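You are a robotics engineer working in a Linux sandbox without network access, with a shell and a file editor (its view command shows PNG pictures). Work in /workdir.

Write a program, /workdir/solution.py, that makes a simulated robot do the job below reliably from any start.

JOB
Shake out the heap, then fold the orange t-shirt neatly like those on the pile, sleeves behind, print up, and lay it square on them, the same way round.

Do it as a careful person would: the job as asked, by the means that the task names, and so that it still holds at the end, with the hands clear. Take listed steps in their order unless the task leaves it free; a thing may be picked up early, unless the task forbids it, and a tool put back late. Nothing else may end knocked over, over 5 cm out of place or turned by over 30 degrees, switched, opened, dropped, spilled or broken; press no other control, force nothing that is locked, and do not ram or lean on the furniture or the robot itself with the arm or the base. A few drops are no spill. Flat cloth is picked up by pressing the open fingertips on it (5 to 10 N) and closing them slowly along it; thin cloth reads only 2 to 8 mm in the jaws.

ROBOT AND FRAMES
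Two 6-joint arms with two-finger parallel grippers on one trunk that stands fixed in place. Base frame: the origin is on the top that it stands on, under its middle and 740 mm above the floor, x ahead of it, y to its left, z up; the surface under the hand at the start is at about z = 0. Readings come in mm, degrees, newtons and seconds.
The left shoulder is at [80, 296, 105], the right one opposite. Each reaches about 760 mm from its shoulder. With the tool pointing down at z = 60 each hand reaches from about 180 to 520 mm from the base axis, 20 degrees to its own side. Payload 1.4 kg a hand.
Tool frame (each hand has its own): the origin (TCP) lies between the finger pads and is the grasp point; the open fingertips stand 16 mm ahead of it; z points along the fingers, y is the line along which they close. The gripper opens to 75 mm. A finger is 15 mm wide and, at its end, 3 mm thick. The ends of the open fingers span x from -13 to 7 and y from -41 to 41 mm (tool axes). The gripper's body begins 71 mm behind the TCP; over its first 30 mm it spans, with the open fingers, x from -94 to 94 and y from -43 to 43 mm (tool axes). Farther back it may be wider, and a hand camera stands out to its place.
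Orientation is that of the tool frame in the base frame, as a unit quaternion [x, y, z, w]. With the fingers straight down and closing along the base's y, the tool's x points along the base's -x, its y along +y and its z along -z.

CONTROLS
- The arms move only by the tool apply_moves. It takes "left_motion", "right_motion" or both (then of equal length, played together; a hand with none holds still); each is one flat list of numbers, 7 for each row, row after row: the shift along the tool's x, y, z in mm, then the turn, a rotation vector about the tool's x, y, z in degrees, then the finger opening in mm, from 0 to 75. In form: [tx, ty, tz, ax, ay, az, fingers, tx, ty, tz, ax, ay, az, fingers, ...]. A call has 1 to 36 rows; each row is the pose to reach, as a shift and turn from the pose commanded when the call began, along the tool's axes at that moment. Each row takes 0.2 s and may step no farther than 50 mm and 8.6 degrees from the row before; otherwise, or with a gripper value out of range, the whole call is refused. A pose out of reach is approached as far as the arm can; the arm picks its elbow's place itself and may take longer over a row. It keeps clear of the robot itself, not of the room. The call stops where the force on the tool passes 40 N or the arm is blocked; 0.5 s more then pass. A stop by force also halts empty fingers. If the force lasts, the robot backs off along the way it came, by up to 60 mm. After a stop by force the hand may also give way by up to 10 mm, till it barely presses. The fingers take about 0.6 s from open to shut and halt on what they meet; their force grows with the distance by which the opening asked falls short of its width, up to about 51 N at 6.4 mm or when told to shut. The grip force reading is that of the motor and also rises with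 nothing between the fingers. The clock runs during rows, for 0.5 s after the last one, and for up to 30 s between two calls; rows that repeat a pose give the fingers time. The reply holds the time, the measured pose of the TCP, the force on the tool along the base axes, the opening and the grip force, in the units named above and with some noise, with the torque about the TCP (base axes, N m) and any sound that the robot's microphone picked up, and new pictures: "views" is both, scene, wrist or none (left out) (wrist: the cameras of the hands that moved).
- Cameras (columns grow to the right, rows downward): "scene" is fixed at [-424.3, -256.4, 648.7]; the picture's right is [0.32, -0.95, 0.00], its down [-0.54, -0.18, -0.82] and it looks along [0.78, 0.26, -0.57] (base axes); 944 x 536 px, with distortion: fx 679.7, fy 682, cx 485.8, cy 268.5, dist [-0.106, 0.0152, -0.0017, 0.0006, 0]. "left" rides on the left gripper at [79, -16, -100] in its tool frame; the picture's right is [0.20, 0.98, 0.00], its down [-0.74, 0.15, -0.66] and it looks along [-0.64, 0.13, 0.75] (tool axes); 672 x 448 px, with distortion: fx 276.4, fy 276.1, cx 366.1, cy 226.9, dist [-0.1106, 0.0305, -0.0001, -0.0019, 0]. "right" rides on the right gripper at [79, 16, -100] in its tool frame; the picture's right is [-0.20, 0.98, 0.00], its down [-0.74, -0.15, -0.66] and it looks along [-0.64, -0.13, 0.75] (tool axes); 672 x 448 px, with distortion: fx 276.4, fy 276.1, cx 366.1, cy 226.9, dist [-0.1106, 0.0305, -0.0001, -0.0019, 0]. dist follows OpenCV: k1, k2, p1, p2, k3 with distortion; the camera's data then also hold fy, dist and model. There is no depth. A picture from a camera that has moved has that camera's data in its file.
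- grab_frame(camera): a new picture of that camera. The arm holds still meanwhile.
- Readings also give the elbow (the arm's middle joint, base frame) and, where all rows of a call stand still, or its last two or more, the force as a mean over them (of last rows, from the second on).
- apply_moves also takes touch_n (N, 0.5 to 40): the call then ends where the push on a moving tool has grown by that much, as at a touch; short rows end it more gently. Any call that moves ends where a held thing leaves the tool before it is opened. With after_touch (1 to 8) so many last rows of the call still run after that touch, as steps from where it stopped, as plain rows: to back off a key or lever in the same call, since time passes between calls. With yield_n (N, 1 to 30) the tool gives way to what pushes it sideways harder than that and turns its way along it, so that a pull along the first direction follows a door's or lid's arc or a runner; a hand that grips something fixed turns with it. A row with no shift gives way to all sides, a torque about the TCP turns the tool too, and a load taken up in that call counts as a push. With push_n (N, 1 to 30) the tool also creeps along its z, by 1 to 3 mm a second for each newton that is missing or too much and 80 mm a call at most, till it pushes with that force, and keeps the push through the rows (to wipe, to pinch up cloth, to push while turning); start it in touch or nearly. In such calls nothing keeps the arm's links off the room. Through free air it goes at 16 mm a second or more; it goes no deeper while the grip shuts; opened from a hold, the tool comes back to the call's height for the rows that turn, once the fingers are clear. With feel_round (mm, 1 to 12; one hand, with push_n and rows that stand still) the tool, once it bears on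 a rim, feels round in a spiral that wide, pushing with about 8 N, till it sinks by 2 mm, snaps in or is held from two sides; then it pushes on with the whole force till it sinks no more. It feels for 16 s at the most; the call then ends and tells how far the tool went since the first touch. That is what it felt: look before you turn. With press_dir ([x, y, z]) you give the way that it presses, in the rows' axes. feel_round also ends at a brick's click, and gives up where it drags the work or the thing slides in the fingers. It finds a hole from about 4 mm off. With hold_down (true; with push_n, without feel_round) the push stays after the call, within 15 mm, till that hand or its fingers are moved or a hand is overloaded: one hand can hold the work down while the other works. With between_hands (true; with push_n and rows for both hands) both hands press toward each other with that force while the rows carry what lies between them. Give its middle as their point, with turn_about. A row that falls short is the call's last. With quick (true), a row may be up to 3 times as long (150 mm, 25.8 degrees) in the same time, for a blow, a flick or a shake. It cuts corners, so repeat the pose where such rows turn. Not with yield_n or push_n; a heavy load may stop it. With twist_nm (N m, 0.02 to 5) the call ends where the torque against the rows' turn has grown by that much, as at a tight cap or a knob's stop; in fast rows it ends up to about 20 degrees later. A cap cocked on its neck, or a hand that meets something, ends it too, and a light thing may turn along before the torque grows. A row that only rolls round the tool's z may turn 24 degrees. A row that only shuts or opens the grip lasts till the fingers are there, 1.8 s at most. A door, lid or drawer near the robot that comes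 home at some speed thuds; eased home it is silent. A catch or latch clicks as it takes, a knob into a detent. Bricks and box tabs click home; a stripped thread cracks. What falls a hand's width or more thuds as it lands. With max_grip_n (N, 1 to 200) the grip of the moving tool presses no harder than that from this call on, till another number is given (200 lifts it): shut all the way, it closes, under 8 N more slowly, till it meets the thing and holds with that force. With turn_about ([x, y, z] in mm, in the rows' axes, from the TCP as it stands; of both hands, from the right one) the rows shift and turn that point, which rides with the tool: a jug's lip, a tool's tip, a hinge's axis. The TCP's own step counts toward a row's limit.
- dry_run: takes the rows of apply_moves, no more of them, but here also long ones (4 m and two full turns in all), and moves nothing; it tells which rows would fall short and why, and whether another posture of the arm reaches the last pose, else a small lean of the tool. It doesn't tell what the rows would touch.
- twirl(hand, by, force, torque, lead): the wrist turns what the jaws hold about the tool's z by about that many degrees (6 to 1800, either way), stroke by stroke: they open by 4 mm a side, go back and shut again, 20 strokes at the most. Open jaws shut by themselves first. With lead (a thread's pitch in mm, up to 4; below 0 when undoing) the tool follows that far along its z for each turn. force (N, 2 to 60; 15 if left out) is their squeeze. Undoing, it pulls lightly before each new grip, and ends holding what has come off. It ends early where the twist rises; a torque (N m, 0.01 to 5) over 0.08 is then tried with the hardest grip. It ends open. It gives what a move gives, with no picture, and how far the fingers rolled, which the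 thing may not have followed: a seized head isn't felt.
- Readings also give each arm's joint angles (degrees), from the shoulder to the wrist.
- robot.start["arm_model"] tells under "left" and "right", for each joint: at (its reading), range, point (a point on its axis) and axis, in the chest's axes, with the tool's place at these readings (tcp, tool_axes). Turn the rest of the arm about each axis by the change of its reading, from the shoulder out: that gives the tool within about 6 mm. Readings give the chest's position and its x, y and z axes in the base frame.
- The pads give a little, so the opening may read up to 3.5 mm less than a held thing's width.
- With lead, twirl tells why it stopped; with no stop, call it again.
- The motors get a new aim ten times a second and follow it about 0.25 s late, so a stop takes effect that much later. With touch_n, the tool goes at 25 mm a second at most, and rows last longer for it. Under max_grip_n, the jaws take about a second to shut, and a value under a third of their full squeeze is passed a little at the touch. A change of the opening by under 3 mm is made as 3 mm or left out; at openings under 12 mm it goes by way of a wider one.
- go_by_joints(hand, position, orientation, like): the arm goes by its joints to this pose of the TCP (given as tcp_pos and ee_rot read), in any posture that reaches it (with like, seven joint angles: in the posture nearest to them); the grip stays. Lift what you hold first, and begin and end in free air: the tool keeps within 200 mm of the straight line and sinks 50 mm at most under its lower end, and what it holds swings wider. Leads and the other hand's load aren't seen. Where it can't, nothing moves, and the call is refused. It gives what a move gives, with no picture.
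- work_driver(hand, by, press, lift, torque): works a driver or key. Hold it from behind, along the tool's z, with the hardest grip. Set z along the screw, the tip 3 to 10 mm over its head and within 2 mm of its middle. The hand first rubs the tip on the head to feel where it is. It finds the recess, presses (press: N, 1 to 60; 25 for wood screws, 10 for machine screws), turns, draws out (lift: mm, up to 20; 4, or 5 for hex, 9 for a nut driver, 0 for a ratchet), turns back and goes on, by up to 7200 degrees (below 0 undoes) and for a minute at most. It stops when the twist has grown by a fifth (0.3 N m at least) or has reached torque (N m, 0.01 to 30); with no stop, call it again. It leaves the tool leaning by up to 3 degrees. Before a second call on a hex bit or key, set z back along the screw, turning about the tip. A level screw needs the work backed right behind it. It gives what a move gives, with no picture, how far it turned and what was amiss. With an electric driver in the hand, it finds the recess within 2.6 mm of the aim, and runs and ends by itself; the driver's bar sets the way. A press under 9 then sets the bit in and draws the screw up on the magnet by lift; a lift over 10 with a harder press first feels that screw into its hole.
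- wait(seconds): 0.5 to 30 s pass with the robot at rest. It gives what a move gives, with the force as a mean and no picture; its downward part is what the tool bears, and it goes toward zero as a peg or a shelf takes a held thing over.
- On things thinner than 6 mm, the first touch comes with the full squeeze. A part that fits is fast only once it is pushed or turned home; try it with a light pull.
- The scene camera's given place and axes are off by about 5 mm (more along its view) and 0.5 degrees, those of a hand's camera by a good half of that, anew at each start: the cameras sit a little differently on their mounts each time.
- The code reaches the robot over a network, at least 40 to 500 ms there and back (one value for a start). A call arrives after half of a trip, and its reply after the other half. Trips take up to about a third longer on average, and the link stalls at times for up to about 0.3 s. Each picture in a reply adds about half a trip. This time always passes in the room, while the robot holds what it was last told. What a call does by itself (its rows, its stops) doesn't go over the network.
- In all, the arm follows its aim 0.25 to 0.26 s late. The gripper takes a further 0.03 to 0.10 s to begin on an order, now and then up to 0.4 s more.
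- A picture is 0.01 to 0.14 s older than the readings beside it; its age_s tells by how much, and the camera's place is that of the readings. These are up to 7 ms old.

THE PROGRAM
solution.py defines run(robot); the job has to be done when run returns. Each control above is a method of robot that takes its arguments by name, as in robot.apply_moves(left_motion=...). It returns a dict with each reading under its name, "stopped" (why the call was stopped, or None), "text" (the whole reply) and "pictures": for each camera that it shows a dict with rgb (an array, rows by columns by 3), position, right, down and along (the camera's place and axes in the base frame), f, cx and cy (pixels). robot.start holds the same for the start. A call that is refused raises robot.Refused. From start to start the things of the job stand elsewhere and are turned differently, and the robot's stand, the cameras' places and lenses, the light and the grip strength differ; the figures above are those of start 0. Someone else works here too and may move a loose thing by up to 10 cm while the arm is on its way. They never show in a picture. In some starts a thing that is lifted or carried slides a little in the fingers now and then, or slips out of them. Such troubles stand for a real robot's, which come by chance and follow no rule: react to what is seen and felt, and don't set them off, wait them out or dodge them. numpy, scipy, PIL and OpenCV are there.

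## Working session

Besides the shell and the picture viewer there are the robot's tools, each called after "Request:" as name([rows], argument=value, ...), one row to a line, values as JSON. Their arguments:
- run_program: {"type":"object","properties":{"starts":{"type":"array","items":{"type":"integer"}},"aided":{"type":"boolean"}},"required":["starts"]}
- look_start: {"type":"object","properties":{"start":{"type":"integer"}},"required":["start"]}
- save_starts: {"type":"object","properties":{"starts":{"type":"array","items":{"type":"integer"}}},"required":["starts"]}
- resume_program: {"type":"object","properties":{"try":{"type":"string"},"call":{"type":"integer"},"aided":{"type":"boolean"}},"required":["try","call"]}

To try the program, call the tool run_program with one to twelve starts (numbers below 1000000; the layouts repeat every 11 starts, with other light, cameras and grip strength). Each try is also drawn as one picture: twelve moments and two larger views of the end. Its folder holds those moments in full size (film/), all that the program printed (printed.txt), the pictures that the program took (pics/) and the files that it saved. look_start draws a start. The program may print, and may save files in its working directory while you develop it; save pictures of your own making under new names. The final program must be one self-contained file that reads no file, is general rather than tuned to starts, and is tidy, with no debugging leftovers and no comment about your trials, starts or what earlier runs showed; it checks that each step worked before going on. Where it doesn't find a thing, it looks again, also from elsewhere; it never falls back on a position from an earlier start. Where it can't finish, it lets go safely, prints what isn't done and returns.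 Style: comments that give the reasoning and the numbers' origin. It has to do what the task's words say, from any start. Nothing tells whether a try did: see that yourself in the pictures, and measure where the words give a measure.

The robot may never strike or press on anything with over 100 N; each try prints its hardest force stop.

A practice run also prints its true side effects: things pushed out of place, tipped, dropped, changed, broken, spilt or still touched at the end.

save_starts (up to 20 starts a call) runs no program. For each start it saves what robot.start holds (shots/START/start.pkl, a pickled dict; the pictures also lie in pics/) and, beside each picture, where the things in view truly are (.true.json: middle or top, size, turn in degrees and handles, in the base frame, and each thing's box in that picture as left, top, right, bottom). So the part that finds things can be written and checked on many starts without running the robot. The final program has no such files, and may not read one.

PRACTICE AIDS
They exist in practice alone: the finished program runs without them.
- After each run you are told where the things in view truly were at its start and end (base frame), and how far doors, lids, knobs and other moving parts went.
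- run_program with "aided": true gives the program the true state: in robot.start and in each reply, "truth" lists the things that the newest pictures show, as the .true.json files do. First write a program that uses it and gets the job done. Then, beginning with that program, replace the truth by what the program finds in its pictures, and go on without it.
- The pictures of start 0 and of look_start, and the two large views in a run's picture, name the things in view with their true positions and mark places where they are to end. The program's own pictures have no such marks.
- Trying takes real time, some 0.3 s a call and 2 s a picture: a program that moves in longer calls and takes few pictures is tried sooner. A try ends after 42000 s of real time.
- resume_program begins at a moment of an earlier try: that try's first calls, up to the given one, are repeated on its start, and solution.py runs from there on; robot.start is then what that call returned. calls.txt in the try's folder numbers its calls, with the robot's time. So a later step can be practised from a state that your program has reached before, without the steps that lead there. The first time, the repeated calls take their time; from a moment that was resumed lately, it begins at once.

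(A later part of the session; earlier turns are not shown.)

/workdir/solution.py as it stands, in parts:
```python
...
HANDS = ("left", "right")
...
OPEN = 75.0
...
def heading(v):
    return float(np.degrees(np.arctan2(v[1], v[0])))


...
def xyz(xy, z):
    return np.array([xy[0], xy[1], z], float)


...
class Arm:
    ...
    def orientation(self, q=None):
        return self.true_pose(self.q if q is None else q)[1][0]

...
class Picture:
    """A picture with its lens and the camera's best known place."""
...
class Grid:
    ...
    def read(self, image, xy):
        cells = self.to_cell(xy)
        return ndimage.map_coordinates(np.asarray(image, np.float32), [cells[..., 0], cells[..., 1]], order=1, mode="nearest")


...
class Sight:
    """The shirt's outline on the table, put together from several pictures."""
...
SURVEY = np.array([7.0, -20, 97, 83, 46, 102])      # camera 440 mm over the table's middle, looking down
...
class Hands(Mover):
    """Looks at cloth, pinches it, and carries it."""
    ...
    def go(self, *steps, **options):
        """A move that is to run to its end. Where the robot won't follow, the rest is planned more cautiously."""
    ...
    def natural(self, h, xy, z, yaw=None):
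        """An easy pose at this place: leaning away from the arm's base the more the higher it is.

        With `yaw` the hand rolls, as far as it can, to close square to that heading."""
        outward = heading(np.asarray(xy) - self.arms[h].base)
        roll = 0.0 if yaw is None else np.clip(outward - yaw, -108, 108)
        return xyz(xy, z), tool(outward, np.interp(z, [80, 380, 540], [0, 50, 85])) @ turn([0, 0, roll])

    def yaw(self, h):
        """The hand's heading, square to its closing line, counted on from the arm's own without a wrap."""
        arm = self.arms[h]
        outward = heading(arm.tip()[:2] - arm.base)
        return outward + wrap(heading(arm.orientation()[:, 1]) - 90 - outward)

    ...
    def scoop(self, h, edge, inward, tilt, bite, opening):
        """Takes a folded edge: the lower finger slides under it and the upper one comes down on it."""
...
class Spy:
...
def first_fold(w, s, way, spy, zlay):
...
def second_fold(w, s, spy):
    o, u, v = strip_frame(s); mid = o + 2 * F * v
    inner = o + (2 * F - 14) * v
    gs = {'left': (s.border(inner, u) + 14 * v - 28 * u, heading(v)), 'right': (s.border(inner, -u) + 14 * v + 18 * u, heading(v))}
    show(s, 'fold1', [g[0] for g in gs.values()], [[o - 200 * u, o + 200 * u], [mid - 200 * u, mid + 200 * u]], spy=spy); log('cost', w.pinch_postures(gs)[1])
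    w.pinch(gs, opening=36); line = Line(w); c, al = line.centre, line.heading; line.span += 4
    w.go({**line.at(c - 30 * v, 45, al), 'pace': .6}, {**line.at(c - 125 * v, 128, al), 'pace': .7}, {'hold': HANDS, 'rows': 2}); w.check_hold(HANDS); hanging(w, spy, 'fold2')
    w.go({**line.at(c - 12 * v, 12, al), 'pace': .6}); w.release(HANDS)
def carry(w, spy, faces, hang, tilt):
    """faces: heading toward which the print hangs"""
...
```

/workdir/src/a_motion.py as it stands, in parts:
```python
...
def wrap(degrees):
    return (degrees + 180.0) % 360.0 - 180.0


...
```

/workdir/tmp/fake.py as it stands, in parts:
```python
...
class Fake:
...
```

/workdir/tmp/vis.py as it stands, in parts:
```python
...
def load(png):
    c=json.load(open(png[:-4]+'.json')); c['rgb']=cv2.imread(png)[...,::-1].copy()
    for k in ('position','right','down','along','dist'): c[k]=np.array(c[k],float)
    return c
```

```bash
cd /workdir; cat src/d_hands.py dev/common.py dev/harness.py dev/e8.py dev/mk.sh
```

```text
# ---------------------------------------------------------------- handling cloth

# Joint postures; the arms mirror each other, so one list does for both.
SURVEY = np.array([7.0, -20, 97, 83, 46, 102])      # camera 440 mm over the table's middle, looking down
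PARKED = np.array([-2.0, -30, 100, 82, 90, 0])      # out of the other arm's way


class Hands(Mover):
    """Looks at cloth, pinches it, and carries it."""

    middle = 0.0            # y of the middle of the work place

    def picture(self, camera, data=None):
        data = data or self.grab(camera)
        hand = camera if camera in HANDS else None
        p = Picture(data, hand, self.joints(hand) if hand else None)
        if hand:
            tcp, axes, _ = self.arms[hand].true_pose(p.q)
            p.place, p.axes = self.arms[hand].lens(tcp[0], axes[0])
        balls = [self.arms[h].balls(self.joints(h))[:9 if h == hand else None] for h in HANDS]
        p.free = unhidden(p, np.vstack(balls + [self.room.fixed[:4]]))
        return p

    def grab(self, camera):
        reply = self.robot.grab_frame(camera=camera)
        self.reply = {**self.reply, **reply}
        return reply["pictures"][camera]

    def go(self, *steps, **options):
        """A move that is to run to its end. Where the robot won't follow, the rest is planned more cautiously."""
        why = self.move(*steps, **options)
        for self.room.caution in (8.0, 20.0):
            if why == "out of reach":
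                self.anchor()
                why = self.move({key: value for step in steps for key, value in step.items()})
        self.room.caution = 0.0
        if why:
            raise Trouble("a move was cut short: " + why)

    def natural(self, h, xy, z, yaw=None):
        """An easy pose at this place: leaning away from the arm's base the more the higher it is.

        With `yaw` the hand rolls, as far as it can, to close square to that heading."""
        outward = heading(np.asarray(xy) - self.arms[h].base)
        roll = 0.0 if yaw is None else np.clip(outward - yaw, -108, 108)
        return xyz(xy, z), tool(outward, np.interp(z, [80, 380, 540], [0, 50, 85])) @ turn([0, 0, roll])

    def yaw(self, h):
        """The hand's heading, square to its closing line, counted on from the arm's own without a wrap."""
        arm = self.arms[h]
        outward = heading(arm.tip()[:2] - arm.base)
        return outward + wrap(heading(arm.orientation()[:, 1]) - 90 - outward)

    def survey(self, z=3.0):
        self.go({h: SURVEY for h in HANDS} | {"grip": OPEN}, {"hold": HANDS, "rows": 2})
        pictures = [self.picture(h) for h in HANDS]
        self.anchor()
        return Sight(pictures, self.room, z)

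    def pinch_postures(self, grasps):
        """The best postures for {hand: (spot, heading along which it closes)}, and their cost."""
        choices = []
        for h, (spot, closing) in grasps.items():
            yaw = heading(spot - self.arms[h].base)
            rolls = [roll for roll in wrap(closing + np.array([90, 270]) - yaw) if abs(roll) < 130]
            choices.append([(h, reach(xyz(spot, 0), tool(yaw + roll), (1.5, 0.2, 0.4)),
                             np.array([-SIDE[h] * yaw, 5, 115, 50, 90, np.clip(SIDE[h] * roll, -110, 110)])) for roll in rolls])
        found = [self.solve({h: task for h, task, _ in choice}, {**dict.fromkeys(HANDS, PARKED), **{h: q for h, _, q in choice}})
                 for choice in itertools.product(*choices)]
        return min(found, key=lambda f: f[1] + sum(0.002 * f[0][h][5] ** 2 for h in grasps))

    def raised(self, h, z, q=None):
        """The hand's pose with its fingertips at another height."""
        arm = self.arms[h]
        return xyz(arm.tip(q), z), arm.orientation(q)

    def shut(self, hands, poses, opening):
        """Closes the jaws in a second, while the hands follow poses(share closed, extra depth)."""
        # Rows that only shut the grip wait for the fingers, so the push is varied a little from row to row.
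        # Cloth that slips along a closing finger is reported as lost, which ends the call: then go on closing.
        for _ in range(4):
            done = 1 - max(self.arms[h].grip for h in hands) / opening
            shares = [share for share in (0.17, 0.34, 0.51, 0.68, 1.0) if share > done + 0.05 or share == 1]
            rows = [{**poses(share, 2.5 * (k % 2)), "grip": opening * (1 - share)} for k, share in enumerate(shares, 1)]
            if not self.move(poses(done, 0), *rows, {**poses(1, 0), "rows": 2}):
                return
        raise Trouble("the fingers could not close on the cloth")

    def pinch(self, grasps, opening=40.0, hover=60.0, press=7.0):
        """Presses the open fingertips on the cloth and closes them. The arm gives about 1 mm a newton."""
        q, _ = self.pinch_postures(grasps)
        above = self.postures({h: self.raised(h, hover, q[h]) for h in grasps}, q)
        self.go({**above, "grip": {h: opening for h in grasps}},
                {**{h: self.raised(h, 14, q[h]) for h in grasps}, "pace": 0.6},
                {**{h: self.raised(h, -4, q[h]) for h in grasps}, "rows": 2})
        level = {h: self.arms[h].tip(self.joints(h))[2] for h in grasps}
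        self.shut(grasps, lambda share, more: {h: self.raised(h, level[h] - press - more, q[h]) for h in grasps}, opening)

    def scoop(self, h, edge, inward, tilt, bite, opening):
        """Takes a folded edge: the lower finger slides under it and the upper one comes down on it."""
        axes = turn(tilt * np.cross(xyz(inward, 0), [0, 0, 1])) @ tool(heading(inward) - 90)
        across = axes[:, 1]             # from the lower finger to the upper one

        def pose(depth, z, gap):
            return xyz(edge + depth * inward, z) + (gap / 2 + 2) * across, axes

        outward = heading(edge - self.arms[h].base)
        near = {OTHER[h]: PARKED, h: np.array([-SIDE[h] * outward, 5, 115, 50, 90, SIDE[h] * wrap(heading(inward) - 90 - outward)])}
        self.go({**self.postures({h: pose(-14, 70, opening)}, near), "grip": {h: opening}},
                {h: pose(-14, 12, opening), "pace": 0.6}, {h: pose(-14, -3, opening), "rows": 2})
        level = self.arms[h].tip(self.joints(h))[2] - pose(0, 0, opening)[0][2]
        self.go({h: pose(bite, level - 4, opening), "rows": 4})
        self.shut([h], lambda share, more: {h: pose(bite, level - 3 - more, opening * (1 - share))}, opening)

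    def holds(self, h):
        """Empty jaws read 0, and one doubled layer reads 2 mm."""
        return self.reply[h + "_opening"] > 0.7

    def check_hold(self, hands):
        for h in hands:
            if not self.holds(h):
                raise Trouble("the %s hand holds no cloth" % h)

    def release(self, hands, opening=30.0, away=(0, 0), height=70.0):
        tips = {h: self.arms[h].tip() for h in hands}
        self.go({**{h: self.raised(h, tips[h][2] + 7) for h in hands}, "grip": opening, "rows": 3},
                {**{h: (xyz(tips[h][:2] + away, tips[h][2] + height), self.arms[h].orientation()) for h in hands}, "pace": 0.7})

    def shake(self, hands, times=2, drop=100.0):
        top = {h: self.arms[h].q for h in hands}
        low = self.postures({h: self.raised(h, self.arms[h].tip()[2] - drop) for h in hands},
                            {h: self.arms[h].q for h in HANDS})
        self.go(*[{h: low[h] for h in hands}, top] * times, {**top, "rows": 2}, quick=True)

    def trail(self, h, x=255.0):
        """Lets the shirt hang from one hand, shakes it, and trails it out along the table."""
        side, here = SIDE[h], self.arms[h].tip()[:2]
        self.go({h: self.natural(h, here, 130)}, {h: self.natural(h, (here + [x, 0]) / 2, 350)},
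                {h: self.natural(h, (x, -side * 60), 510)})
        self.check_hold([h])
        self.shake([h])
        self.check_hold([h])
        self.go({h: self.natural(h, (x, -side * 190), 430)}, {h: self.natural(h, (x, side * 30), 170)},
                {h: self.natural(h, (x, side * 215), 20)})
        self.check_hold([h])
        self.release([h])


class Line:
    """The stretch of cloth between the two hands; they turn with it, so that it isn't twisted."""

    def __init__(self, hands):
        self.hands = hands
        left, right = (hands.arms[h].tip()[:2] for h in HANDS)
        self.centre, self.heading, self.span = (left + right) / 2, heading(left - right), np.linalg.norm(left - right)
        self.skew = {h: hands.yaw(h) - self.heading for h in HANDS}

    def at(self, centre, z, along=90.0, span=None):
        half = (span or self.span) / 2 * direction(along)
        return {h: self.hands.natural(h, np.asarray(centre) + SIDE[h] * half, z, along + self.skew[h]) for h in HANDS}

    def hang(self, x, z, longest):
        """Lifts the line, turns it parallel to the wall, and draws it taut."""
        hands, goal = self.hands, np.array([x, self.hands.middle])
        self.span = min(self.span, longest) - 20
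        hands.go({h: hands.raised(h, 45) for h in HANDS},
                 self.at(0.7 * self.centre + 0.3 * goal, 0.55 * z, 0.7 * self.heading + 27), self.at(goal, z))
        hands.check_hold(HANDS)
        hands.move(self.at(goal, z, span=longest), touch_n=4.0)
        self.span = np.linalg.norm(np.subtract(*[hands.arms[h].tip(hands.joints(h)) for h in HANDS])) - 4
        hands.go(self.at(goal, z))
        hands.check_hold(HANDS)

    def lay(self, path, pace=0.7):
        """Takes the line through these points (x, z) and lets go."""
        self.hands.go(*[{**self.at((x, self.hands.middle), z), "pace": pace if k else 1.0} for k, (x, z) in enumerate(path)])
        self.hands.check_hold(HANDS)
        self.hands.release(HANDS)
def corner_grasp(w, sight, p, inset=18):
    v = sight.inward(p); spot = p + inset * v; spot[0] = min(spot[0], w.room.far - 35); return spot, heading(v) + 90
def begin(spy):
    w = Hands(spy)
    pics = [w.picture(c, spy.start['pictures'][c]) for c in ('left', 'right', 'scene')]
    for q in ([22, -8, 92, 84, 90, -60], [-5, -14, 102, 64, 90, 50], SURVEY):
        w.go({h: np.array(q, float) for h in HANDS}, {'hold': HANDS, 'rows': 2})
        pics += [w.picture(h) for h in HANDS]
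    pics.append(w.picture('scene'))
    n = calibrate(pics, w.arms); measure_room(pics, w.room)
    log('calib', n, w.room.far, w.room.left, w.room.right)
    save_state(w)
    return w, Sight(pics[-3:-1], w.room, 10)
def best_grasps(w, s, points):
    points = sorted(points, key=lambda p: -p[1]); opts = []
    for turns in ((0, 0), (0, 45), (0, -45), (45, 0), (-45, 0), (45, -45), (-45, 45), (45, 45), (-45, -45)):
        gs = {h: (corner_grasp(w, s, p)[0], corner_grasp(w, s, p)[1] + t) for h, p, t in zip(HANDS, points, turns)}
        c = w.pinch_postures(gs)[1] + 60 * np.count_nonzero(turns); opts.append((c, gs))
        if c < 160: break
    c, gs = min(opts, key=lambda o: o[0]); log('  grasp cost %.0f' % c, gs); return gs
def arc(w, ends, peak, tilt=0.0, tilt_axis=None, pace=0.6, low=10.0, n=4):
    a = {h: w.arms[h].tip() for h in ends}; R = {h: w.arms[h].orientation() for h in ends}; steps = []
    for k in range(1, n + 1):
        f = k / n; u = (1 - np.cos(np.pi * f)) / 2 * 0.5 + 0.5 * f; st = {'pace': pace, 'rows': 2}
        for h in ends:
            d = xyz(ends[h], 0) - xyz(a[h], 0); ax = unit(np.cross([0, 0, 1.], d))
            st[h] = (xyz(a[h], 0) + u * d + [0, 0, low + peak[h] * np.sin(np.pi * f)], turn(ax * tilt * f) @ R[h])
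        steps.append(st)
    w.go(*steps)


# ================================================================ development harness
import os, pickle, time, traceback, re
START = int(re.search(r'start(\d+)', os.getcwd()).group(1)) if re.search(r'start(\d+)', os.getcwd()) else -1
T0 = time.time()
np.set_printoptions(suppress=True, linewidth=170, precision=1)
def log(*a):
    with open('log.txt', 'a') as f: print(*a, file=f)
class Spy:
    def __init__(s, robot): s.r, s.start, s.Refused, s.n, s.truth = robot, robot.start, robot.Refused, 0, None
    def __getattr__(s, name):
        def call(**kw):
            r = getattr(s.r, name)(**kw); s.n += 1
            if name != 'grab_frame':
                rows = max([len(kw.get(h + '_motion', ())) // 7 for h in HANDS])
                log('#%d %s %d rows t=%.1f wall=%.0f %s' % (s.n, name[:5], rows, r.get('time', -1), time.time() - T0, r.get('stopped') or ''),
                    *['| %s %s F%s o%.1f g%.0f' % (h[0], np.round(r[h + '_tcp_pos']), np.round(r[h + '_ft_force']), r[h + '_opening'], r[h + '_grip_force']) for h in HANDS if h + '_motion' in kw],
                    *[k for k in r if ' hand ' in k or 'sound' in k or 'heard' in k])
            for t in (r.get("truth") or [] if name == "grab_frame" else []):
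                if 'orange' in t['name']:
                    s.truth = t
                    log('#%d   truth' % s.n, {k: t[k] for k in t if k in ('own_corners', 'neck', 'lies_open', 'top_z', 'size', 'yaw')})
            return r
        return call
def mosaic(sight, z=3):
    pts = sight.grid.at(z); acc = 0; ws = 1e-6
    for p in sight.pictures:
        w = (p.sample(p.free, pts) > 0) * (p.place[2] / np.linalg.norm(pts - p.place, axis=-1)) ** 12
        acc = acc + w[..., None] * p.sample(p.rgb, pts); ws = ws + w
    return np.ascontiguousarray((acc / ws[..., None]).astype(np.uint8)[..., ::-1])
COUNT = [0]
def show(sight, tag, marks=(), lines=(), spy=None, grid=None, z=3):
    COUNT[0] += 1
    big = Sight.__new__(Sight); big.grid = grid or Grid((0, 470), (-330, 330), 1.0); big.pictures = sight.pictures
    im = mosaic(big, z); px = lambda p: tuple(int(round(v)) for v in big.grid.to_cell(np.asarray(p)[:2])[::-1])
    for p in sight.outline[::4]: cv2.circle(im, px(p), 0, (0, 255, 0))
    for m in marks: cv2.circle(im, px(m), 5, (255, 0, 0), 2)
    for l in lines: cv2.polylines(im, [np.array([px(p) for p in l])], True, (255, 255, 0), 1)
    if spy and spy.truth and 'own_corners' in spy.truth:
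        for n, c in zip(('h', 'h', 's', 's', 'n'), spy.truth['own_corners'] + [spy.truth['neck']]):
            cv2.putText(im, n, np.add(px(c), (-4, 4)), 0, .5, (255, 255, 255), 1)
    cv2.imwrite('v%02d_%s.jpg' % (COUNT[0], tag), im)
    with open('v%02d.pkl' % COUNT[0], 'wb') as f:
        pickle.dump([dict(p.__dict__, rgb=cv2.imencode('.png', p.rgb)[1], free=cv2.imencode('.png', p.free)[1]) for p in sight.pictures], f)
    log('  view', COUNT[0], tag, 'call', spy.n if spy else '', 'area %.0f unseen %.2f pale %d' % (sight.area, sight.unseen, sight.pale.sum() * 4))
def save_state(w):
    with open('/workdir/dev/state/%d.pkl' % START, 'wb') as f:
        pickle.dump((w.room.__dict__, {h: {k: v for k, v in w.arms[h].__dict__.items() if k != 'room'} for h in HANDS}), f)
def resume(cls, spy):
    w = cls.__new__(cls); w.robot, w.reply, w.room = spy, spy.start, Room()
    room, arms = pickle.load(open('/workdir/dev/state/%d.pkl' % START, 'rb')); w.room.__dict__.update(room); w.arms = {}
    for h in HANDS:
        a = w.arms[h] = Arm.__new__(Arm); a.__dict__.update(arms[h]); a.room = w.room
    w.adrift = set(HANDS); w.anchor()
    for h in HANDS:
        w.arms[h].grip = OPEN if w.reply[h + '_opening'] > 15 else 0.0
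    return w
def run(robot):
    try: experiment(Spy(robot))
    except Exception:
        log(traceback.format_exc()); print(traceback.format_exc()[-300:])
def left_of(u): return np.array([-u[1], u[0]])
def hanging(w, spy, tag):
    cv2.imwrite('h%02d_%s.jpg' % (COUNT[0], tag), w.grab('scene')['rgb'][..., ::-1])
    with open('h%02d_%s.pkl' % (COUNT[0], tag), 'wb') as f:
        p = w.reply['pictures']['scene']; pickle.dump((dict(p, rgb=cv2.imencode('.png', p['rgb'])[1]), {h: w.joints(h) for h in HANDS}, spy.truth), f)
def drop(w):
    w.move({h: w.natural(h, (250, SIDE[h] * 140), 40) for h in HANDS}); w.release(HANDS)
def unfold(w, s, spy):
    h = 'right' if s.centre[1] < 0 else 'left'
    far = s.outline[(np.linalg.norm(s.outline - s.centre, axis=1) - 1000 * (s.outline[:, 0] < 130)).argmax()]
    g = corner_grasp(w, s, far); show(s, 'heap', [g[0]], spy=spy)
    w.pinch({h: g}, hover=90); w.trail(h)
    s = w.survey(); h = OTHER[h]
    C = np.array(spy.truth['own_corners'])[:, :2]
    if max(np.linalg.norm(C - e, axis=1).min() for e in s.ends()) > 45:
        g = corner_grasp(w, s, s.ends()[HANDS.index(h)]); show(s, 'trail1', [g[0]], spy=spy)
        w.pinch({h: g}); w.trail(h); s = w.survey()
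    kind = 'ends'
    for rnd in range(5):
        C = np.array(spy.truth['own_corners'])[:, :2]
        near = [s.outline[np.linalg.norm(s.outline - c, axis=1).argmin()] for c in C]
        out = [np.linalg.norm(n - c) < 16 for n, c in zip(near, C)]
        a, b = s.ends(); d = lambda i, j: np.linalg.norm(C[i] - C[j])
        if out[0] and out[1] and d(0, 1) > 200: kind, pts = 'hem', near[:2]
        elif rnd == 0: kind, pts = 'ends', [a, b]
        elif out[2] and out[3] and d(2, 3) > 200 and kind != 'sleeves': kind, pts = 'sleeves', near[2:]
        else:
            n = unit([(b - a)[1], -(b - a)[0]]); c = s.outline[np.abs((s.outline - a) @ n).argmax()]
            kind, pts = 'corner', [c, a if np.linalg.norm(a - c) > np.linalg.norm(b - c) else b]
        gs = best_grasps(w, s, pts)
        if kind == 'hem':
            L, R = sorted(pts, key=lambda p: -p[1]); e = unit(L - R); n = left_of(e) * np.sign((s.centre - L) @ left_of(e))
            alt = {h: (s.border(p - SIDE[h] * 20 * e + 40 * n, -n) + 19 * n, heading(n)) for h, p in zip(HANDS, (L, R))}
            c = w.pinch_postures(alt)[1]; log('  hem cost', c)
            if c < 250: gs = alt
        show(s, kind, [g[0] for g in gs.values()], spy=spy)
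        try:
            w.pinch(gs, opening=36 if kind == 'hem' else 40); line = Line(w)
            line.hang(280, 400 if kind == 'hem' else 350, 290 if kind == 'hem' else 450); log('span', line.span)
            if kind == 'hem':
                w.shake(HANDS, 1); hanging(w, spy, 'hem'); C = np.array(spy.truth['own_corners'])
                way = 1 if C[0, 1] > C[1, 1] else -1
                line.lay([(260 + way * dx, z) for dx, z in ((155, 365), (95, 305), (-55, 155), (-5, 105), (-125, 10))])
                return w.survey(), way
            hanging(w, spy, kind)
            line.lay([(410, 300), (330, 240), (np.interp(line.span, [260, 440], [135, 190]), 90), (np.interp(line.span, [260, 440], [125, 180]), 14)])
        except Trouble as e:
            log('TROUBLE', e); kind = 'none'; drop(w)
        s = w.survey()
    raise Trouble('not flat')
F = 87.
def first_fold(w, s, way, spy, zlay):
    top, u, misfit = s.yoke(np.array([way, 0.])); v = left_of(u)
    shoulder = s.border(top - 70 * u - F * v, u) - 22 * u
    ux = np.array([way, 0.]); vx = left_of(ux)
    a = s.outline @ ux; low = s.outline[a < a.min() + 70]
    corner = low[(low @ (-ux - vx)).argmax()]; other = low[(low @ (-ux + vx)).argmax()]; e = unit(other - corner); n = -left_of(e)
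    side = low[(low @ e).argmin()] @ e
    hem = s.border(corner + (side - corner @ e + 140 - F) * e + 45 * n, -n) + 18 * n
    log('yoke', top, u, misfit, 'hem width', np.linalg.norm(other - corner))
    gs = {'left': (shoulder, heading(v)), 'right': (hem, heading(e))}
    show(s, 'faceup', [shoulder, hem, top, corner, other], [top + YOKE @ [u, v]], spy=spy); log('cost', w.pinch_postures(gs)[1])
    w.pinch(gs, opening=36); line = Line(w); line.hang(270, 340, 360); log('span', line.span)
    w.shake(HANDS, 1, 60); hanging(w, spy, 'fold1')
    if zlay: line.lay([(330, 305), (190, 175), (190, 165), (365, 10)])
    else: line.lay([(190, 305), (140, 245), (370, 10)])
def strip_frame(s):
    y = np.linspace(-110, 110, 12) + s.centre[1]
    edge = np.array([s.border(np.array([s.centre[0], b]), np.array([1., 0])) for b in y])
    slope, x0 = np.polyfit(edge[:, 1], edge[:, 0], 1); u = unit([slope, 1.]); return np.array([x0, 0.]), u, left_of(u)
def second_fold(w, s, spy):
    o, u, v = strip_frame(s); mid = o + 2 * F * v
    inner = o + (2 * F - 14) * v
    gs = {'left': (s.border(inner, u) + 14 * v - 28 * u, heading(v)), 'right': (s.border(inner, -u) + 14 * v + 18 * u, heading(v))}
    show(s, 'fold1', [g[0] for g in gs.values()], [[o - 200 * u, o + 200 * u], [mid - 200 * u, mid + 200 * u]], spy=spy); log('cost', w.pinch_postures(gs)[1])
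    w.pinch(gs, opening=36); line = Line(w); c, al = line.centre, line.heading; line.span += 4
    w.go({**line.at(c - 30 * v, 45, al), 'pace': .6}, {**line.at(c - 125 * v, 128, al), 'pace': .7}, {'hold': HANDS, 'rows': 2}); w.check_hold(HANDS); hanging(w, spy, 'fold2')
    w.go({**line.at(c - 12 * v, 12, al), 'pace': .6}); w.release(HANDS)
def carry(w, spy, faces, hang, tilt):
    """faces: heading toward which the print hangs"""
    h = 'right'; pile = [t for t in spy.start['truth'] if 'blue' in t['name']][0]
    c = direction(pile['yaw'] + 90); end = np.array(pile['centre'][:2]) - 85 * c; top = 41.
    yaw0 = w.yaw(h); yaw1 = yaw0 + wrap(heading(c) - faces); here = w.arms[h].tip()[:2]; base = w.arms[h].base
    start = end + hang * c; a0, a1 = heading(here - base), heading(start - base); z = top + hang + 45
    hanging(w, spy, 'packet'); w.go({'left': SURVEY}); cv2.imwrite('h_left.jpg', w.grab('left')['rgb'][..., ::-1])
    w.go(*[{h: w.natural(h, base + 270 * direction(a0 + f * (a1 - a0)), z, yaw0 + f * (yaw1 - yaw0)), 'pace': .6} for f in (.25, .5, .75)],
         {h: w.natural(h, start + 8 * c, z - 25, yaw1), 'pace': .6}, {'hold': h, 'rows': 3})
    hanging(w, spy, 'over'); w.check_hold([h])
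    ax = np.cross(xyz(c, 0), [0, 0, 1.])
    w.go(*[{h: (xyz(end + f * hang * c, top + 12 + f * (hang - 12)), turn((1 - f) * tilt * ax) @ tool(yaw1)), 'pace': .5} for f in (1, .6, .3, 0)])
    hanging(w, spy, 'placed')
    w.go({h: (w.arms[h].tip() + [0, 0, 8], w.arms[h].orientation()), 'grip': 24., 'rows': 3},
         {h: (w.arms[h].tip() + xyz(-35 * c, 25), w.arms[h].orientation()), 'pace': .4}, {h: (w.arms[h].tip() + xyz(-35 * c, 130), w.arms[h].orientation())})
    q = SURVEY.copy(); q[0] = heading(np.array(pile['centre'][:2]) - base) - 40; q[5] = 60; q[4] = 60
    w.go({h: q, 'grip': OPEN}, {'hold': h, 'rows': 2}); p = w.picture(h); x, y = pile['centre'][:2]; g = Grid((x - 200, x + 200), (y - 280, y + 280), 1.0)
    v = left_of(c); box = np.array([x, y]) + np.array([[-1, -1], [-1, 1], [1, 1], [1, -1]]) * [99.5, 90] @ [c, v]
    s = Sight.__new__(Sight); s.pictures = [p]; s.outline = np.zeros((0, 2)); s.area = 0; s.unseen = 0; s.pale = np.zeros(1)
    show(s, 'pile', [], [box], spy=spy, grid=g, z=50); hanging(w, spy, 'end')
def experiment(spy):
    var = VARIANTS[START]; log('variant', var)
    w, s = begin(spy); s, way = unfold(w, s, spy)
    first_fold(w, s, way, spy, 'z' in var); s = w.survey()
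    if 'z' not in var: second_fold(w, s, spy); s = w.survey()
    o, u, v = strip_frame(s); a = (s.outline - o) @ u; line_at = o + (a.max() - 205) * u + F * v
    near, far = s.border(line_at, v), s.border(line_at, -v); log('strip length', np.ptp(a), 'width', np.linalg.norm(near - far))
    show(s, 'strip', [near, far], spy=spy); h = 'right'
    if '1' in var:
        w.pinch({h: ((near + far) / 2, heading(u))}, opening=70); yaw = w.yaw(h); p = (near + far) / 2
        w.go({h: w.natural(h, p, 100, yaw), 'pace': .5}, {h: w.natural(h, p - [20, 0], 250, yaw), 'pace': .6}, {'hold': h, 'rows': 2})
        return carry(w, spy, heading(u), 170, 40)
    gs = {'left': (far + 12 * v, heading(v)), 'right': (near - 12 * v, heading(v))}; log('cost', w.pinch_postures(gs)[1])
    w.pinch(gs, opening=40); line = Line(w); c, al = line.centre, line.heading
    w.go({**line.at(c, 60, al), 'pace': .5}, {**line.at(c + 50 * u - [15, 0], 220, al), 'pace': .7}, {'hold': HANDS, 'rows': 2}); hanging(w, spy, 'half')
    w.go({**line.at(c + 45 * u - [15, 0], 205, al)}, {**line.at(c - 150 * u - [15, 0], 16, al), 'pace': .6}); w.release(HANDS)
    s = w.survey(10); edge = s.border(s.centre, -u); show(s, 'packet', [edge], spy=spy)
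    if 's' in var: w.scoop(h, edge, u, 50, 22, 55)
    else: w.scoop(h, edge, u, 12, 24, 44)
    yaw = w.yaw(h)
    w.go({h: (xyz(edge + 70 * u, 70), w.arms[h].orientation()), 'pace': .5}, {h: w.natural(h, edge + 150 * u, 200, yaw), 'pace': .6}, {h: w.natural(h, edge + 130 * u - [20, 0], 250, yaw), 'pace': .6}, {'hold': h, 'rows': 2})
    carry(w, spy, heading(u), 180, 45)
VARIANTS = {-1: 's', 0: 's', 2: 'zs', 3: 'p', 4: '1', 5: 's', 6: 'z1', 7: 's', 8: 'zp', 9: '1', 10: 's', 11: 'p', 13: 'zs', 15: '1', 14: 's'}
#!/bin/bash
# mk.sh experiment-file [extra src files]
cd /workdir
( echo 'import os; os.environ["OPENBLAS_NUM_THREADS"]="1"; os.environ["OMP_NUM_THREADS"]="1"'; cat src/[a-d]_*.py ${@:2} dev/harness.py $1 ) > solution.py; python3 -m py_compile solution.py && wc -l solution.py
```

View /workdir/start0/pics/000_scene.png

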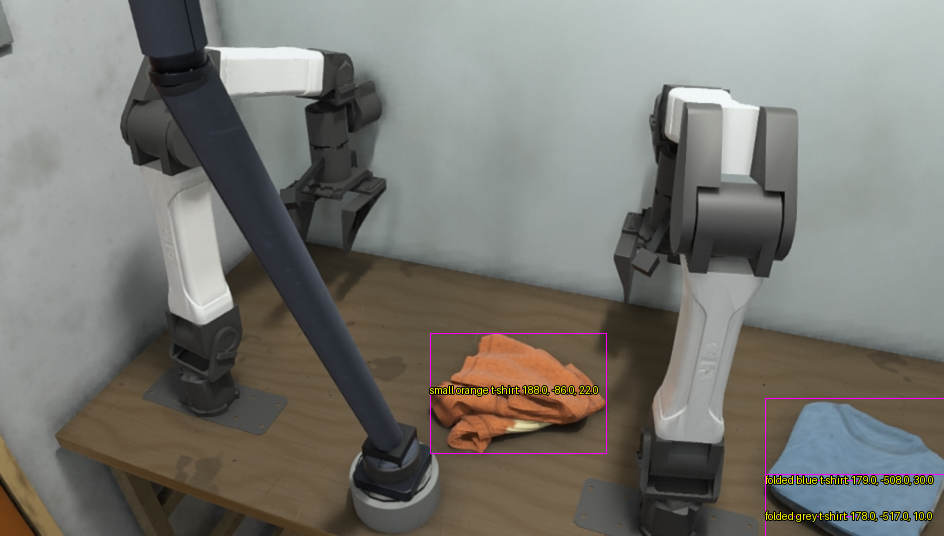

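```bash
cd /workdir; cat tmp/fake.py tmp/t4.py; ls runs/010_start10 runs/011_start0; cat tmp/mont.py
```

```text
# a kinematic stand-in for the robot, to catch programming errors and to look at planned paths
import pickle,numpy as np
from scipy.spatial.transform import Rotation as Rot
class Fake:
    class Refused(Exception): pass
    def __init__(s,ns,st=0):
        s.ns=ns; s.start=pickle.load(open(f'/workdir/shots/{st}/start.pkl','rb')); s.r=dict(s.start); s.r.pop('truth',None)
        s.arms={h:ns['Arm'](h,s.start,ns['Room']()) for h in ns['HANDS']}; s.q={h:a.zero.copy() for h,a in s.arms.items()}
        s.cmd={h:a.commanded for h,a in s.arms.items()}; s.t=0; s.worst=(1e9,)
    def ik(s,h,p,R):
        a=s.arms[h]; q=s.q[h].copy(); probe=np.vstack([np.zeros(6),.02*np.eye(6)])
        for _ in range(30):
            t,A,_=a.read_pose(q+probe); m=np.hstack([t-p,3*s.ns['turn_between'](R,A)])
            if np.abs(m[0]).max()<.05: break
            J=(m[1:]-m[0])/.02; d=np.linalg.solve(J@J.T+.01*np.eye(6),-J@m[0]); q=np.clip(q+d*min(1,15/np.abs(d).max()),a.limits[:,0]-2,a.limits[:,1]+2)
        if np.abs(m[0]).max()>3: print('  IK miss',h,m[0].round(1),q.round())
        s.q[h]=q
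    def reply(s):
        for h,a in s.arms.items():
            t,A,_=a.read_pose(s.q[h]); s.r[h+'_tcp_pos']=list(t[0]); s.r[h+'_ee_rot']=list(Rot.from_matrix(A[0]).as_quat()); s.r[h+'_joint angles']=list(np.insert(s.q[h],2,0))
        s.r['stopped']=None; s.r['text']=''; s.r['time']=s.t; return dict(s.r)
    def go_by_joints(s,**k): return s.reply()
    def grab_frame(s,camera): return s.reply()
    def wait(s,seconds): return s.reply()
    def apply_moves(s,**k):
        T={h:np.reshape(k[h+'_motion'],(-1,7)) for h in s.arms if h+'_motion' in k}; n=len(next(iter(T.values()))); base=dict(s.cmd); lim=3 if k.get('quick') else 1
        for i in range(n):
            for h,t in T.items():
                p=base[h][0]+base[h][1]@t[i,:3]; R=base[h][1]@s.ns['turn'](t[i,3:6])
                if np.linalg.norm(p-s.cmd[h][0])>50*lim or np.linalg.norm(s.ns['turn_between'](s.cmd[h][1],R))>8.6*lim or not 0<=t[i,6]<=75: raise s.Refused('row %d %s'%(i,t[i]))
                s.cmd[h]=(p,R); s.ik(h,p,R); s.r[h+'_opening']=max(t[i,6],3)
            for h in T:
                a=s.arms[h]; a.room=s.room if hasattr(s,'room') else a.room; o=s.arms[s.ns['OTHER'][h]].balls(s.q[s.ns['OTHER'][h]])[None,:,:3]
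                c=a.crowding(s.q[h][None],a.true_pose(s.q[h])[2],a.read_pose(s.q[h])[2],o)[0]
                if c.max()>6: print('  crowd',h,'row',i,'of',n,round(c.max()),'idx',c.argmax(),a.tip(s.q[h]).round())
        s.t+=.2*n+.5; return s.reply()
import os,time; os.chdir('/workdir/tmp'); ns={}
exec(open('/workdir/solution.py').read(),ns); globals().update(ns); from fake import Fake
import json,glob
open('log.txt','w'); f=Fake(ns); spy=Spy(f); w=Hands(spy); w.room.far=445; w.room.left=460; w.room.right=-740; f.room=w.room; t=time.time()
A=lambda *v: np.array(v,float)
def sv(): w.go({h: SURVEY for h in HANDS} | {"grip": OPEN}, {"hold": HANDS, "rows": 2})
def st(): return [(w.arms[h].tip().round(),(w.arms[h].orientation()[:,2]*100).round(),round(w.yaw(h))) for h in HANDS]
def P(gs,**k): print('cost %.0f'%w.pinch_postures(gs)[1],end=' '); w.pinch(gs,**k); print(st())
def path(line,pts):
    for x,z in pts: w.go(line.at((x,0),z)); print('   ',x,z,st())
    w.release(HANDS); sv()
sv()
print('hem')
for way in (1,-1):
    P({'left':(A(335,120),0.),'right':(A(335,-120),0.)}); line=Line(w); line.hang(280,400,240); w.shake(HANDS,1)
    path(line,[(260 + way * dx, z) for dx, z in ((155, 365), (95, 305), (-55, 155), (-5, 105), (-125, 10))])
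print('sleeves')
P({'left':(A(255,200),20.),'right':(A(255,-170),-20.)}); line=Line(w); line.hang(280,350,410); path(line,[(410, 300), (330, 240),(180,90),(170,14)])
print('fold1')
for way in (1,-1):
    P({'left':(A(260+way*100,-way*87),90.),'right':(A(260-way*120,-way*87),90.)}); line=Line(w); line.hang(270,340,325); print(st()); path(line,[(190, 305), (140, 245), (370, 10)])
print('fold2'); P({'left':(A(205,160),0.),'right':(A(205,-160),0.)}); line=Line(w); path(line,[(235,45),(330,128),(215,12)])
print('half'); P({'left':(A(368,0),0.),'right':(A(217,0),0.)}); line=Line(w); c,al=line.centre,line.heading
for d,z in ((0,60),(50,220),(-150,16)): w.go(line.at(c+[-15,d],z,al)); print(st())
w.release(HANDS); sv()
for tilt in (50,12):
    w.scoop('right',A(280,-160),A(0,1),tilt,22,55); print(st()); w.release(['right']); sv()
print(time.time()-t)
runs/010_start10:
calls.txt
film
film.png
log.txt
pics
printed.txt
solution.py
v01.pkl
v01_heap.jpg
v02.pkl
v02_trail1.jpg
v03.pkl
v03_ends.jpg
v04.pkl
v04_hem.jpg
v05.pkl
v05_hem.jpg
v06.pkl
v06_hem.jpg
v07.pkl
v07_hem.jpg
v08.pkl
v08_hem.jpg

runs/011_start0:
calls.txt
dry.pkl
film
film.png
log.txt
pics
printed.txt
solution.py
import sys,glob,cv2,numpy as np,os
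# mont.py out cols width files...
out=sys.argv[1]; cols=int(sys.argv[2]); W=int(sys.argv[3]); ims=[]
fs=sys.argv[4:]
H=None
for f in fs:
    im=cv2.imread(f)
    if H is None: H=int(W*im.shape[0]/im.shape[1])
    s=min(W/im.shape[1],H/im.shape[0]); im=cv2.resize(im,None,fx=s,fy=s,interpolation=cv2.INTER_AREA if s<1 else cv2.INTER_CUBIC)
    c=np.zeros((H,W,3),np.uint8); c[:min(H,im.shape[0]),:min(W,im.shape[1])]=im[:H,:W]
    parts=f.split('/'); run=[p for p in parts if '_start' in p]
    cv2.putText(c,(run[0].replace('start','') if run else '')+' '+os.path.basename(f)[:-4],(3,14),0,.5,(0,255,255),1); ims.append(c)
while len(ims)%cols: ims.append(np.zeros_like(ims[0]))
cv2.imwrite(out,np.vstack([np.hstack(ims[i:i+cols]) for i in range(0,len(ims),cols)]))
```

```bash
cd /workdir; cat > tmp/t11.py <<'EOF'
import os,time,sys; os.chdir('/workdir/tmp'); ns={}
exec(open('/workdir/solution.py').read(),ns); globals().update(ns); from fake import Fake
import json,glob
def loadv(path):
    out=[]
    for d in pickle.load(open(path,'rb')):
        p=Picture.__new__(Picture); p.__dict__.update(d); p.rgb=cv2.imdecode(d['rgb'],1); p.free=cv2.imdecode(d['free'],0); out.append(p)
    return out
open('log.txt','w'); f=Fake(ns); 
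f.start['truth']=[{'name':'folded blue t-shirt','centre':[179,-508,30],'yaw':-85}]
spy=Spy(f); w=Hands(spy); w.room.far=445; w.room.left=460; w.room.right=-740; f.room=w.room; t=time.time()
w.go({h: SURVEY for h in HANDS} | {"grip": OPEN}, {"hold": HANDS, "rows": 2})
s=Sight(loadv('/workdir/runs/010_start10/v06.pkl'),w.room)
for way in (1,-1):
    try:
        first_fold(w,s,way,spy,False)
    except Exception: traceback.print_exc()
    w.go({h: SURVEY for h in HANDS} | {"grip": OPEN}, {"hold": HANDS, "rows": 2})
try: second_fold(w,s,spy)
except Exception: traceback.print_exc()
w.go({h: SURVEY for h in HANDS} | {"grip": OPEN}, {"hold": HANDS, "rows": 2})
h='right'; edge=np.array([280.,-160]); u=np.array([0,1.])
w.scoop(h, edge, u, 50, 22, 55); yaw = w.yaw(h)
w.go({h: (xyz(edge + 70 * u, 70), w.arms[h].orientation()), 'pace': .5}, {h: w.natural(h, edge + 150 * u, 200, yaw), 'pace': .6}, {h: w.natural(h, edge + 130 * u - [20, 0], 250, yaw), 'pace': .6}, {'hold': h, 'rows': 2})
print(yaw, w.yaw(h))
carry(w, spy, heading(u), 180, 45)
print(time.time()-t)
EOF
python3 tmp/t11.py 2>&1 | tail -50; grep -v '^#' tmp/log.txt; python3 tmp/mont.py tmp/a.png 2 660 tmp/v01_faceup.jpg tmp/v02_faceup.jpg
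```

```text
  crowd left row 1 of 34 8 idx 104 [247. -21. 234.]
  crowd right row 1 of 34 8 idx 105 [276.  54. 261.]
  crowd left row 2 of 34 8 idx 104 [248. -17. 235.]
  crowd right row 2 of 34 8 idx 105 [276.  49. 271.]
  crowd left row 3 of 34 19 idx 104 [251. -12. 238.]
  crowd right row 3 of 34 19 idx 105 [276.  42. 263.]
  crowd left row 4 of 34 26 idx 104 [253.  -9. 240.]
  crowd right row 4 of 34 26 idx 105 [276.  37. 259.]
  IK miss left [ 0.3 -4.5 -1.   0.9 -0.4 -5.4] [ 86.  18.  80.  88. 170.  68.]
  crowd left row 5 of 34 29 idx 104 [255.  -7. 242.]
  crowd right row 5 of 34 29 idx 105 [275.  32. 258.]
  IK miss left [ 0.7 -7.7 -1.5  1.8 -0.8 -8.8] [ 85.  17.  79.  88. 168.  66.]
  IK miss right [ 3.1  3.8  1.7 -3.4 -1.5 -0. ] [51. 17. 52. 88. 90. 66.]
  crowd left row 6 of 34 30 idx 104 [257.  -5. 244.]
  crowd right row 6 of 34 30 idx 105 [274.  28. 261.]
  IK miss left [  1.2 -11.3  -1.7   3.   -1.4 -12.3] [ 84.  17.  77.  88. 165.  65.]
  IK miss right [ 4.4  4.7  2.2 -4.6 -1.9 -0.7] [47. 16. 53. 88. 81. 67.]
  crowd left row 7 of 34 28 idx 104 [259.  -4. 246.]
  crowd right row 7 of 34 28 idx 105 [273.  24. 267.]
  IK miss left [  1.8 -15.2  -1.8   4.3  -2.2 -15.7] [ 83.  17.  75.  88. 163.  63.]
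  IK miss right [ 5.6  5.3  2.5 -5.6 -2.3 -1.8] [43. 15. 54. 88. 73. 68.]
  crowd left row 8 of 34 24 idx 104 [261.  -3. 249.]
  crowd right row 8 of 34 24 idx 105 [273.  20. 277.]
  IK miss left [ 0.7 -7.2 -1.4  1.5 -0.8 -8.6] [ 84.  14.  81.  88. 169.  63.]
  crowd left row 9 of 34 23 idx 98 [261.  11. 256.]
  crowd right row 9 of 34 23 idx 103 [269.   9. 277.]
  crowd left row 10 of 34 15 idx 98 [259.  24. 264.]
  crowd right row 10 of 34 15 idx 103 [267.  -0. 278.]
  IK miss left [-1.8 -0.4 -7.1  3.2  6.2 -2.1] [ 87.  10.  92.  88. 178.  64.]
  IK miss left [-0.9  0.3 -3.2  1.4  3.  -0. ] [ 87.   7.  93.  86. 178.  66.]
  crowd left row 13 of 34 9 idx 105 [258.  37. 271.]
  crowd right row 13 of 34 9 idx 104 [264. -14. 280.]
  crowd left row 14 of 34 12 idx 105 [258.  39. 272.]
  crowd right row 14 of 34 12 idx 104 [263. -18. 280.]
  crowd left row 15 of 34 14 idx 105 [258.  41. 273.]
  crowd right row 15 of 34 14 idx 104 [262. -20. 280.]
  crowd left row 16 of 34 14 idx 105 [258.  43. 275.]
  crowd right row 16 of 34 14 idx 104 [263. -23. 281.]
  crowd left row 17 of 34 14 idx 105 [258.  44. 277.]
  crowd right row 17 of 34 14 idx 104 [264. -25. 282.]
  crowd left row 18 of 34 12 idx 105 [258.  46. 279.]
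  crowd right row 18 of 34 12 idx 104 [265. -27. 283.]
  crowd left row 19 of 34 10 idx 105 [258.  47. 281.]
  crowd right row 19 of 34 10 idx 104 [267. -29. 284.]
  crowd left row 20 of 34 7 idx 105 [257.  48. 284.]
  crowd right row 20 of 34 7 idx 104 [269. -30. 286.]
  crowd left row 28 of 34 7 idx 103 [264.  75. 296.]
  crowd right row 28 of 34 7 idx 98 [270. -57. 302.]
0.8905065004333821 4.469234683724096
4.036122560501099
yoke [424.7 -29.3] [ 1.  -0.1] 1.970575 hem width 295.7363690857112
  view 1 faceup call 3 area 96200 unseen 0.00 pale 1800
cost 20.52269112912755
span 355.97797243116844
yoke [ 62.  -56.7] [-1.  0.] 5.483924 hem width 263.3704615176121
  view 2 faceup call 13 area 96200 unseen 0.00 pale 1800
cost 47.681029222188954
span 355.97328060629707
  view 3 fold1 call 24 area 96200 unseen 0.00 pale 1800
cost 7.5761573569129
  view 4 pile call 45 area 0 unseen 0.00 pale 0
```

```bash
cd /workdir; python3 - <<'EOF'
import re
p='src/d_hands.py'; s=open(p).read()
s=s.replace("""        self.centre, self.heading, self.span = (left + right) / 2, heading(left - right), np.linalg.norm(left - right)
""","""        self.centre, self.span = (left + right) / 2, np.linalg.norm(left - right)
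        self.heading = 90 + wrap(heading(left - right) - 90)
""")
open(p,'w').write(s)
EOF
dev/mk.sh dev/e8.py dev/common.py; python3 tmp/t11.py 2>&1 | tail -30
```

```text
999 solution.py
  crowd left row 0 of 16 9 idx 9 [299. 236. 109.]
  crowd right row 0 of 16 10 idx 9 [ 298. -237.  113.]
  crowd left row 15 of 22 7 idx 103 [376. -75. 107.]
  crowd right row 15 of 22 7 idx 95 [112. -88.  88.]
  crowd left row 13 of 22 7 idx 99 [120.  38.  90.]
  crowd right row 13 of 22 7 idx 103 [384.   8.  97.]
  crowd left row 14 of 22 18 idx 99 [117.  33.  83.]
  crowd right row 14 of 22 18 idx 103 [388.  21.  86.]
0.8905065004549968 4.469234683746272
3.7596538066864014
```

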